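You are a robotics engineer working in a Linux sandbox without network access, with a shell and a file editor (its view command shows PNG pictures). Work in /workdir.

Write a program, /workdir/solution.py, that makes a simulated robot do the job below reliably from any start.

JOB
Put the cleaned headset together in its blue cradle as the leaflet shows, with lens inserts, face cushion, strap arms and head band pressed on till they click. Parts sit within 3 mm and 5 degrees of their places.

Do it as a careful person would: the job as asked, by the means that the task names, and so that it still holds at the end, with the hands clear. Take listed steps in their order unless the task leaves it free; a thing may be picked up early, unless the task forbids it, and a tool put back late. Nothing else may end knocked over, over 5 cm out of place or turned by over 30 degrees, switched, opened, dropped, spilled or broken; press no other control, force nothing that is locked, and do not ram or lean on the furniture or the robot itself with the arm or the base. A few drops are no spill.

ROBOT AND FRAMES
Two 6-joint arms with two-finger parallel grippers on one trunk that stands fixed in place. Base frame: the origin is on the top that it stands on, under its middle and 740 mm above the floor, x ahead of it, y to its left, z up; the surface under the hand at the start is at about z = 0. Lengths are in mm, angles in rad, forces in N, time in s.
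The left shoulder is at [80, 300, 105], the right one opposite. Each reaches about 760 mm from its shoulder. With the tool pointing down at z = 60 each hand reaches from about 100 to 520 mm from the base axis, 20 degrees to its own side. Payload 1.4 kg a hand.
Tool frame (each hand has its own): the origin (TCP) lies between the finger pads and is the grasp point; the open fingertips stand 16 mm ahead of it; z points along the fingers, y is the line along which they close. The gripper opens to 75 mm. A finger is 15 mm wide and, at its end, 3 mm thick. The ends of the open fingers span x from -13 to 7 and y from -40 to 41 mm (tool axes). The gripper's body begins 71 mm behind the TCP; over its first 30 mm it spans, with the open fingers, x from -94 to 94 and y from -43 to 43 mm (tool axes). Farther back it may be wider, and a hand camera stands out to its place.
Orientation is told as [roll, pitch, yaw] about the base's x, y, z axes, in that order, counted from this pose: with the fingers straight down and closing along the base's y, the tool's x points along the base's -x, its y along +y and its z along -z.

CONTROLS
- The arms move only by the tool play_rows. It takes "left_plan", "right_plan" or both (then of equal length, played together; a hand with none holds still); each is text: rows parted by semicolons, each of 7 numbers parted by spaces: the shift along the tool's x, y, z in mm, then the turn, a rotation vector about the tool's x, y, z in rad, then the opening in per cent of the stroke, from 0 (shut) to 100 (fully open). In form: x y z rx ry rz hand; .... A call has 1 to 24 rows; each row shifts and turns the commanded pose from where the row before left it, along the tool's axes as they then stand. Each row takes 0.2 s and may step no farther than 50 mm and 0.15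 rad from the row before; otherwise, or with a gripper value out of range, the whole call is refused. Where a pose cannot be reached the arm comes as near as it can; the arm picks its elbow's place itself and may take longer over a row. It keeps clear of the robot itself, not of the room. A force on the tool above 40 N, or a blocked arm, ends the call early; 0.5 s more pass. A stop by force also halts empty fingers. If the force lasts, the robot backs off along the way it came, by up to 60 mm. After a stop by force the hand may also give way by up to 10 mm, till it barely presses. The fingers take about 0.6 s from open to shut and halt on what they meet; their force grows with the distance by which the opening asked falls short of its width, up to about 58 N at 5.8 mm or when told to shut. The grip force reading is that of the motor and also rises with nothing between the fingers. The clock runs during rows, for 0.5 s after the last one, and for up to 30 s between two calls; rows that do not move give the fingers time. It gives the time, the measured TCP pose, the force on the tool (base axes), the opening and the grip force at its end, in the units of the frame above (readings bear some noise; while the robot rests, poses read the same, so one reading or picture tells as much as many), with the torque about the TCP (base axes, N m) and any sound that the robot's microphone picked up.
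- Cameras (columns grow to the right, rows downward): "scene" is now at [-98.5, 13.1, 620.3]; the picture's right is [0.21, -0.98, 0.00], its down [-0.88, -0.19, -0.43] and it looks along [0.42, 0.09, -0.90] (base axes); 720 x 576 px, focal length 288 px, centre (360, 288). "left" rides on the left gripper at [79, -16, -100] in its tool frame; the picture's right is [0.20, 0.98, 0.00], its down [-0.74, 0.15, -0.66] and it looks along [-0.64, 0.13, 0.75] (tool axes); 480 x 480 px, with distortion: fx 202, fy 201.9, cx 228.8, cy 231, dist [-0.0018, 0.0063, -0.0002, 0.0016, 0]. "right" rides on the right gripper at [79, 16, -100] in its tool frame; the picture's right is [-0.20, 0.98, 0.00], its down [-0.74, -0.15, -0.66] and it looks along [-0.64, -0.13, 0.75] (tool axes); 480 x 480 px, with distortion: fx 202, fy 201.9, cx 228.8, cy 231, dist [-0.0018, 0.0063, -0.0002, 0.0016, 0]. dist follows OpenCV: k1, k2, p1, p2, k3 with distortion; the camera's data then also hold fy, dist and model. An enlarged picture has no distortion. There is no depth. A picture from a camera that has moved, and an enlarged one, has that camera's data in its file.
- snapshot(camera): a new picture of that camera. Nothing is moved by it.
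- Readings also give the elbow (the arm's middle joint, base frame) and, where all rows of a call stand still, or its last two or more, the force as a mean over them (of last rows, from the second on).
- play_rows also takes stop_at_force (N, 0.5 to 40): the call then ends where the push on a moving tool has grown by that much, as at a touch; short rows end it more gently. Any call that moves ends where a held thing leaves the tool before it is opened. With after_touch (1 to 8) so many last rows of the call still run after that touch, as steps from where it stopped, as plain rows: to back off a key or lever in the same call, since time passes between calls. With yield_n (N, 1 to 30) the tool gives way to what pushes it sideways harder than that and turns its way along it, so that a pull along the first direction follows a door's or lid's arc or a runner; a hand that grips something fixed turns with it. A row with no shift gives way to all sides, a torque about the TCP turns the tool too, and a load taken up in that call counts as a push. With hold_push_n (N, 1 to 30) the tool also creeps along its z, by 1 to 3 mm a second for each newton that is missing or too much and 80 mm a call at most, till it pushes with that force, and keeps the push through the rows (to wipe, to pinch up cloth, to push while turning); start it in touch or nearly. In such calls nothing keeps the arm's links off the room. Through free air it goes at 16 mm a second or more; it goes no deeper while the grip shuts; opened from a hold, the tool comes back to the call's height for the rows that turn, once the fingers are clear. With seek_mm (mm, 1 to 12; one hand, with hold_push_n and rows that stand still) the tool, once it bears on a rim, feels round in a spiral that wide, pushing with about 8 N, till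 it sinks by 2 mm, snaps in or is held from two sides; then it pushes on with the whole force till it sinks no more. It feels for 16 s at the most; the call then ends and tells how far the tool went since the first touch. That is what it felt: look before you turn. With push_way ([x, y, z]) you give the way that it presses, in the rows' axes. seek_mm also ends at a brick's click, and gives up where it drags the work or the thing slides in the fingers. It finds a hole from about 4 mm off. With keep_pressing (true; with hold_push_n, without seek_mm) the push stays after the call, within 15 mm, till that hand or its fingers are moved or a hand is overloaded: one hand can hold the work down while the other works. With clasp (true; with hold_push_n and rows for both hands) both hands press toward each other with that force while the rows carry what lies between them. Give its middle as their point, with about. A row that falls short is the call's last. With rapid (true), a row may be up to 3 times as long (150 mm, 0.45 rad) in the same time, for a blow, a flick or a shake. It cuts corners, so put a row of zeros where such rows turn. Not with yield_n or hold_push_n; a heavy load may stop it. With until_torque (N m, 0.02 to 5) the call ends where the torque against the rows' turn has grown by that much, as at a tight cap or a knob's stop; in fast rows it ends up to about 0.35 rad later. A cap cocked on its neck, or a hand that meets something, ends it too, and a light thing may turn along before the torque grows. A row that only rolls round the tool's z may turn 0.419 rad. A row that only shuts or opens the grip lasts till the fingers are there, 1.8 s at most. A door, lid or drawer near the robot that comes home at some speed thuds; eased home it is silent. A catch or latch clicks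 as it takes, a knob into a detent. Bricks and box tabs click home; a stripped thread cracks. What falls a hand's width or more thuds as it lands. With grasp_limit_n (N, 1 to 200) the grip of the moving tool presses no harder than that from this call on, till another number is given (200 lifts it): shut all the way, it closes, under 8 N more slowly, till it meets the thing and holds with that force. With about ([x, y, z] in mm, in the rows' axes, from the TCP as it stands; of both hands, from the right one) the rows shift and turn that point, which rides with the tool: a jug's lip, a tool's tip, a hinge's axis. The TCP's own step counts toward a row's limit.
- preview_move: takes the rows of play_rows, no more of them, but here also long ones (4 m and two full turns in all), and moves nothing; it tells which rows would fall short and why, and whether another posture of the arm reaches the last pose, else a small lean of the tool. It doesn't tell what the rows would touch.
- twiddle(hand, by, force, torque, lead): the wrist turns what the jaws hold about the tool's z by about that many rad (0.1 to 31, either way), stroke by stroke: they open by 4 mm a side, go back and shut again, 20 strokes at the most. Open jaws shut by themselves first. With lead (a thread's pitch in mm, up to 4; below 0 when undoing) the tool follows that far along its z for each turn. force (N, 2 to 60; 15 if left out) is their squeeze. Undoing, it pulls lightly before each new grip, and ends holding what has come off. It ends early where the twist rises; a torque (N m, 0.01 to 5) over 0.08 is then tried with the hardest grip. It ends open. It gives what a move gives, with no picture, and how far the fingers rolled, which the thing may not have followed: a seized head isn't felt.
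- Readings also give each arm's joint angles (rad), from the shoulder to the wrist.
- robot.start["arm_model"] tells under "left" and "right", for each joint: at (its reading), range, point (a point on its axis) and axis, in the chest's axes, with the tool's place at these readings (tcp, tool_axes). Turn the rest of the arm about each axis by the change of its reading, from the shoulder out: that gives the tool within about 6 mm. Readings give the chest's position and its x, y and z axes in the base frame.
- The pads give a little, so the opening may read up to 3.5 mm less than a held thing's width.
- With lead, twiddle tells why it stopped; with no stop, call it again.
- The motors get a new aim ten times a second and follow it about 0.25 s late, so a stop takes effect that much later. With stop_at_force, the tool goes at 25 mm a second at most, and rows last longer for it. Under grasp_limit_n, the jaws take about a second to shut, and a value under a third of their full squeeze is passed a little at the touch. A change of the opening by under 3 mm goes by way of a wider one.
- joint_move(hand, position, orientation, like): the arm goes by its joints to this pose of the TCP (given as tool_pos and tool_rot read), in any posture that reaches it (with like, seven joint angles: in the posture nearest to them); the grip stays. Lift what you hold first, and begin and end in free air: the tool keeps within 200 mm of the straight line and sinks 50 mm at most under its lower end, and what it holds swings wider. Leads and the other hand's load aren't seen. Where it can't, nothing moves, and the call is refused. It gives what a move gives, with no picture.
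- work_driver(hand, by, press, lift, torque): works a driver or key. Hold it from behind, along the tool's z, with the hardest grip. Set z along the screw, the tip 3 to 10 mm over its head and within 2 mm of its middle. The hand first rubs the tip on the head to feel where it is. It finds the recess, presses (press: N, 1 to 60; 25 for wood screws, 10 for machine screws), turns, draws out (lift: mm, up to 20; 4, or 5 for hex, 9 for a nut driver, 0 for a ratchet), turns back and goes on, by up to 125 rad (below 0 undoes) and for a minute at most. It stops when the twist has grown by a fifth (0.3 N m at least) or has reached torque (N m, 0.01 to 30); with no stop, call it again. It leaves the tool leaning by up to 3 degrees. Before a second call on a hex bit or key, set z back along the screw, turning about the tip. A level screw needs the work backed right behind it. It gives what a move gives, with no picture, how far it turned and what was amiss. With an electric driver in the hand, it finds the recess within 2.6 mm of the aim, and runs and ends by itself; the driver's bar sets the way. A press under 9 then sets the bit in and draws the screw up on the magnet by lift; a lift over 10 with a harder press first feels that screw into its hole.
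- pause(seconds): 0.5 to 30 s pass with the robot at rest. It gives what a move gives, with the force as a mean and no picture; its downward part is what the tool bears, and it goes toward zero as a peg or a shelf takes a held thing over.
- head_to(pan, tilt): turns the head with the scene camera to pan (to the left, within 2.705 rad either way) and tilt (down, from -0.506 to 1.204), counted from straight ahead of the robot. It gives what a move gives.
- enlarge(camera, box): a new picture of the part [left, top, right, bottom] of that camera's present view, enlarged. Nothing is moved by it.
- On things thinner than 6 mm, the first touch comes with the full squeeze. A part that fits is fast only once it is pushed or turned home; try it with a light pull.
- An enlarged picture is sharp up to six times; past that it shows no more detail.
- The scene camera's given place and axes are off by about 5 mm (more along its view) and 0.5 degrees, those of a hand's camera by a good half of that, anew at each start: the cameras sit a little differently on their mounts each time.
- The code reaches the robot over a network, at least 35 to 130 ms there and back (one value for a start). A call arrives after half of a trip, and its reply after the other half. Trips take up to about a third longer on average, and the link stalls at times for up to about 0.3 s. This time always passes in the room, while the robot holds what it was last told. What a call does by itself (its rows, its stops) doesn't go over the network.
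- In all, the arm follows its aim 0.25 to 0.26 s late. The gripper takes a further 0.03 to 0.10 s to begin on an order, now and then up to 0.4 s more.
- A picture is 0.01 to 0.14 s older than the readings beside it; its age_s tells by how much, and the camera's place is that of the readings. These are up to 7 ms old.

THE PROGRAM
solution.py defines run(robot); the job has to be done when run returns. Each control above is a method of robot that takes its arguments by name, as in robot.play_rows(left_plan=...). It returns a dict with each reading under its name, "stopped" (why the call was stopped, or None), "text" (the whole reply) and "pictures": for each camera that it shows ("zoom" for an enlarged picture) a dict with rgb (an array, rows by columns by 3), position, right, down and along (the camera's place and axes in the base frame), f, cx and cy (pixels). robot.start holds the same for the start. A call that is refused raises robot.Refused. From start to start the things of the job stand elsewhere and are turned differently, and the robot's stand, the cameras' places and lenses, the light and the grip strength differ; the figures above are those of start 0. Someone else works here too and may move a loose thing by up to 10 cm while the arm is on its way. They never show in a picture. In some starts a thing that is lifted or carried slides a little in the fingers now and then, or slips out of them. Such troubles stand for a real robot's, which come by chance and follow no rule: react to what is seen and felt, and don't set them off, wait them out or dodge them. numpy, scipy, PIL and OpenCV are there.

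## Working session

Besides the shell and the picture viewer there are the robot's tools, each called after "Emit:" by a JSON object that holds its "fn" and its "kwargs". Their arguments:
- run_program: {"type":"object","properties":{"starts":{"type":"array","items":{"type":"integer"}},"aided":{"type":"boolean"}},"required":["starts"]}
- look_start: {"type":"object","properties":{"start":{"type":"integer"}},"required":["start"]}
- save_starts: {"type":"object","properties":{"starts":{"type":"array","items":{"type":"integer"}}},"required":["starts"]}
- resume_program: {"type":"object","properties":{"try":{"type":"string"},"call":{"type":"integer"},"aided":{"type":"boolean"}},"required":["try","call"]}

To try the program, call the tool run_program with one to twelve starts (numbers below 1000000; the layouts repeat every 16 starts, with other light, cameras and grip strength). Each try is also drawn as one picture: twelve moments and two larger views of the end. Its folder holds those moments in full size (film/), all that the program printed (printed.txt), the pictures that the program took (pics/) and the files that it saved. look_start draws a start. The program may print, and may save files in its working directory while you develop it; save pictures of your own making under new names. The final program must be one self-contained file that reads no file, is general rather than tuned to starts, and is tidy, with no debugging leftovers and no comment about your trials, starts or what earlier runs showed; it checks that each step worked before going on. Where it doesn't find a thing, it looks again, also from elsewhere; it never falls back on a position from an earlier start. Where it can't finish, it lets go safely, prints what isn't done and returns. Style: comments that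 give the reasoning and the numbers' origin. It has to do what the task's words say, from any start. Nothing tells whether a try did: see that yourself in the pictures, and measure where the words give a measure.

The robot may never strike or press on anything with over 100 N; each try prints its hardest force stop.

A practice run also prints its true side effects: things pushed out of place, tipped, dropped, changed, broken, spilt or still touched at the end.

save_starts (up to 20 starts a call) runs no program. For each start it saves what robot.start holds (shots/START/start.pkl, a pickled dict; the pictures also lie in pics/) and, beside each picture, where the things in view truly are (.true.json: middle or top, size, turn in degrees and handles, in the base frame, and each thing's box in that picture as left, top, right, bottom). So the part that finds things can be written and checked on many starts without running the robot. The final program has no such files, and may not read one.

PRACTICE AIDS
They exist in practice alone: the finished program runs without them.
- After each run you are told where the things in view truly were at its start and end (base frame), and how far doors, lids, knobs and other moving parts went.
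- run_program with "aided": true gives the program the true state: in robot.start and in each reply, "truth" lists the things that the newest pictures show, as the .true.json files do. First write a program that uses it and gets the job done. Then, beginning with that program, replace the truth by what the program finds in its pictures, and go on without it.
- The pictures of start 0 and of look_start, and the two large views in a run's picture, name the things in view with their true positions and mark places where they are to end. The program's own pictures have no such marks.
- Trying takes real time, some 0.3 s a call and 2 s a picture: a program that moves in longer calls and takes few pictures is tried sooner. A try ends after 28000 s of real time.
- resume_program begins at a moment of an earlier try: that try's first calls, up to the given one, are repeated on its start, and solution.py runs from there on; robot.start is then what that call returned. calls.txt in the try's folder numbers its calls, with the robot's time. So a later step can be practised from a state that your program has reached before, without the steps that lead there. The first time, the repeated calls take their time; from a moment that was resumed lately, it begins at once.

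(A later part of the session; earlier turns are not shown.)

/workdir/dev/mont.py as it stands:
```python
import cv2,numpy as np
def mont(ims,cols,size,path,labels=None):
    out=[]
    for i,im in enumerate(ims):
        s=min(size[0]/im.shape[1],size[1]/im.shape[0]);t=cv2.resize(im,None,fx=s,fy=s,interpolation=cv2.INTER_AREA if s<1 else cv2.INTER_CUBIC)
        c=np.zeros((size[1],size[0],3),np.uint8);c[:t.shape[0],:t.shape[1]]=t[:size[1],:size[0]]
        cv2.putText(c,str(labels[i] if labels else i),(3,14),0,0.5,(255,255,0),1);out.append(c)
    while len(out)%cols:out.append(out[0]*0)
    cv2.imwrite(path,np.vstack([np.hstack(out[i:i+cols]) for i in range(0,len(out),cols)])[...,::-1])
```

View /workdir/pics/v.png

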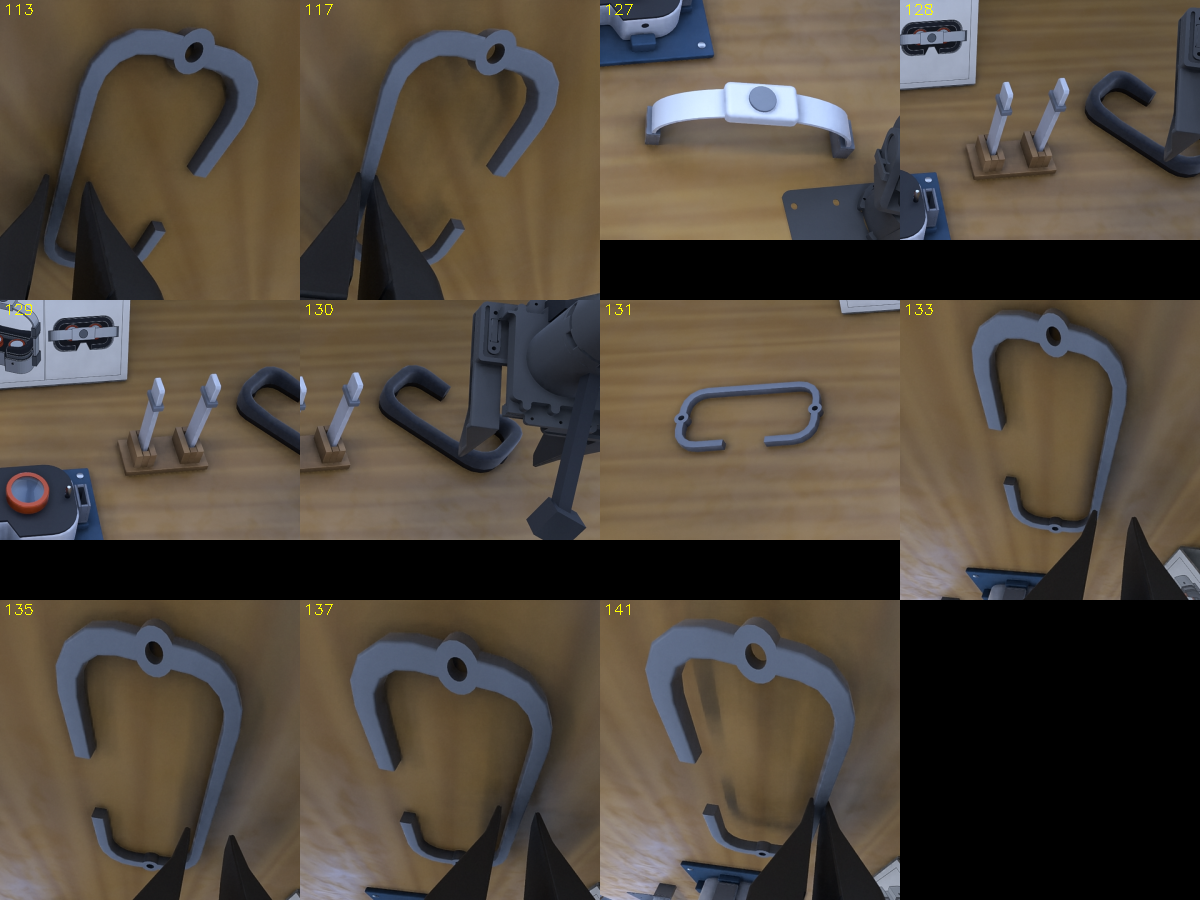

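```bash
cd /workdir && python3 - <<'E'
import glob,cv2,sys
sys.path.insert(0,'dev')
from mont import mont
calls=[l.split() for l in open('runs/035_start140/calls.txt')]
t=[0]+[float(c[1]) for c in calls]
print(' '.join(f"{c[0]}:{c[3][0]}{t[i+1]-t[i]:.1f}" for i,c in enumerate(calls) if int(c[0])>28))
en=[(int(c[0]),float(c[1])) for c in calls if c[3]=='enlarge']
fs=sorted(glob.glob('runs/035_start140/pics/*zoom*.png'))
sel=[(e,f) for e,f in zip(en,fs) if e[0]>141]
print(len(sel))
mont([cv2.imread(f)[...,::-1] for e,f in sel],10,(150,150),'pics/v.png',[e[0] for e,f in sel])
E
```

```text
29:e0.3 30:p15.4 31:e0.1 32:p2.5 33:e0.1 34:p2.4 35:e0.2 36:p1.6 37:p2.0 38:p2.1 39:e0.1 40:p6.3 41:p3.2 42:e0.2 43:p2.7 44:e0.1 45:p1.9 46:p1.3 47:p1.2 48:p1.3 49:p1.2 50:p1.3 51:e0.1 52:e0.1 53:p2.3 54:p1.5 55:p1.4 56:p1.3 57:e0.1 58:e0.1 59:p2.1 60:p1.3 61:p2.0 62:p2.3 63:p5.5 64:p2.7 65:e0.1 66:e0.5 67:e0.3 68:e0.6 69:e0.5 70:e0.4 71:p7.4 72:p3.5 73:e0.1 74:p2.4 75:e0.2 76:p2.6 77:e0.2 78:p1.8 79:p1.3 80:p2.0 81:p2.0 82:e0.2 83:p6.6 84:p2.2 85:e0.2 86:p2.8 87:e0.1 88:p2.0 89:p1.2 90:p1.3 91:p1.3 92:p1.2 93:p1.2 94:e0.2 95:e0.2 96:p2.4 97:p1.6 98:p1.3 99:p2.0 100:p2.3 101:p5.5 102:p2.7 103:e0.1 104:e0.4 105:e0.4 106:e0.4 107:e0.5 108:p7.0 109:e0.1 110:p2.5 111:e0.1 112:p2.7 113:e0.1 114:p1.7 115:p2.0 116:p2.1 117:e0.1 118:p3.8 119:p2.1 120:p1.7 121:p1.6 122:p1.7 123:p1.2 124:p2.1 125:p2.2 126:p4.9 127:e0.1 128:e0.4 129:e0.5 130:e0.3 131:e0.5 132:p5.8 133:e0.1 134:p2.5 135:e0.1 136:p2.6 137:e0.1 138:p1.8 139:p2.1 140:p2.0 141:e0.1 142:p6.2 143:p1.4 144:e0.2 145:p2.6 146:e0.2 147:p1.8 148:p1.3 149:p1.2 150:p1.2 151:p1.3 152:p1.3 153:e0.1 154:e0.1 155:p2.5 156:p1.3 157:p1.2 158:e0.1 159:e0.2 160:p2.7 161:p1.6 162:p1.4 163:p1.3 164:e0.1 165:e0.2 166:p2.3 167:p2.1 168:p2.2 169:p5.6 170:p3.6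 171:e0.2 172:e0.3 173:e0.4 174:e0.3 175:p5.7 176:e0.1 177:p2.5 178:e0.1 179:p2.5 180:e0.1 181:p1.7 182:p2.2 183:p2.1 184:e0.1 185:p8.0 186:p5.4 187:p1.3 188:e0.1 189:p2.8 190:e0.2 191:p1.9 192:p1.3 193:p1.2 194:p1.3 195:p1.2 196:e0.2 197:e0.1 198:p2.5 199:p1.2 200:p1.3 201:p2.4 202:p2.2 203:p5.5 204:p3.3 205:e0.1 206:e0.4 207:e0.4 208:p5.7 209:e0.2 210:p2.6 211:e0.2 212:p2.4 213:e0.1 214:p1.7 215:p2.1 216:p2.0 217:e0.1 218:p7.6 219:p5.0 220:e0.1 221:p2.6 222:e0.2 223:p2.8 224:e0.1 225:p1.9 226:p1.2 227:p1.2 228:p1.3 229:p1.2 230:p1.3 231:e0.1 232:e0.2 233:p2.6 234:p1.7 235:p1.6 236:p1.5 237:p1.2 238:p2.0 239:p2.3 240:p5.5 241:p3.8 242:e0.2 243:e0.4 244:p4.9 245:e0.1 246:p2.3 247:e0.1 248:p2.4 249:e0.2 250:p1.5 251:p1.3 252:p2.0 253:p2.1 254:e0.1 255:p4.3 256:e0.1 257:p2.5 258:e0.1 259:p2.6 260:e0.1 261:p1.9 262:p1.3 263:p1.2 264:p1.2 265:p1.3 266:p1.2 267:e0.1 268:e0.2 269:p2.7 270:p1.6 271:p1.7 272:p1.6 273:p1.7 274:p1.2 275:e0.2 276:e0.1 277:p2.7 278:p1.2 279:p1.2 280:p2.1 281:p2.2 282:p5.6 283:p1.0 284:e0.1 285:p6.2 286:p4.2 287:e0.1 288:p2.5 289:e0.1 290:p2.7 291:e0.1 292:p1.9 293:p2.0 294:p2.1 295:e0.1 296:p3.1 297:p1.5 298:p5.6 299:p3.4 300:j0.9 301:e0.1 302:e0.9 303:p6.2 304:p4.0 305:e0.1 306:p2.4 307:e0.2 308:p2.3 309:e0.1 310:p1.7 311:p1.2 312:p1.3 313:p2.0 314:p2.0 315:e0.2 316:p6.5 317:p2.4 318:e0.1 319:e0.2 320:p3.2 321:e0.1 322:e0.2 323:p2.2 324:p1.2 325:p1.3 326:p1.2 327:p1.3 328:e0.1 329:e0.2 330:p2.8 331:p1.7 332:p1.6 333:p1.3 334:p1.3 335:e0.1 336:e0.2 337:p2.6 338:p1.2 339:p1.3 340:p2.0 341:p2.2 342:p5.8 343:p2.2
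64
```

View /workdir/pics/v.png

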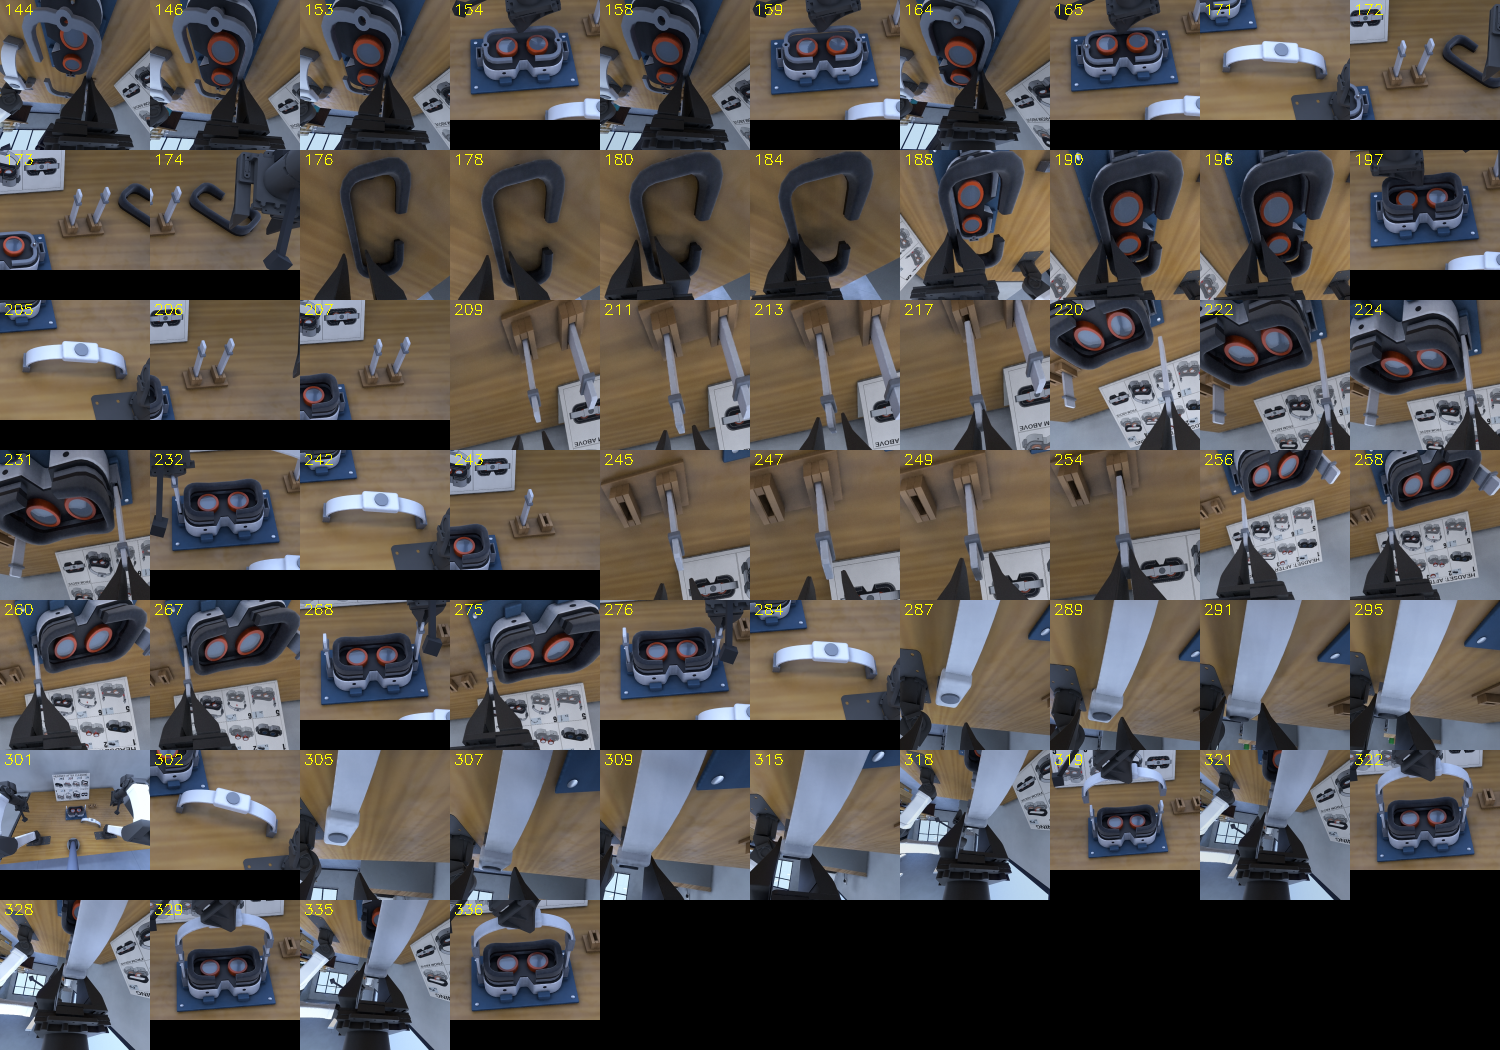

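```bash
cd /workdir && cmp solution.py runs/035_start140/solution.py && echo "identical to the tested file"; grep -n -E "open\(|pickle|np\.load|np\.save|imwrite|imread|truth|import os|import sys|TODO|debug" solution.py; grep -n -i -E "(#|\"\"\").*\b(trial|trials|earlier|practice|run [0-9]|start [0-9]|starts)\b" solution.py; grep -n "print(" solution.py; awk 'length>120' solution.py | wc -l; wc -l solution.py
```

```text
identical to the tested file
1782:        print(setback)
1858:    print("Not fitted: " + ", ".join(undone) if undone else "The headset is together.")
0
1858 solution.py
```

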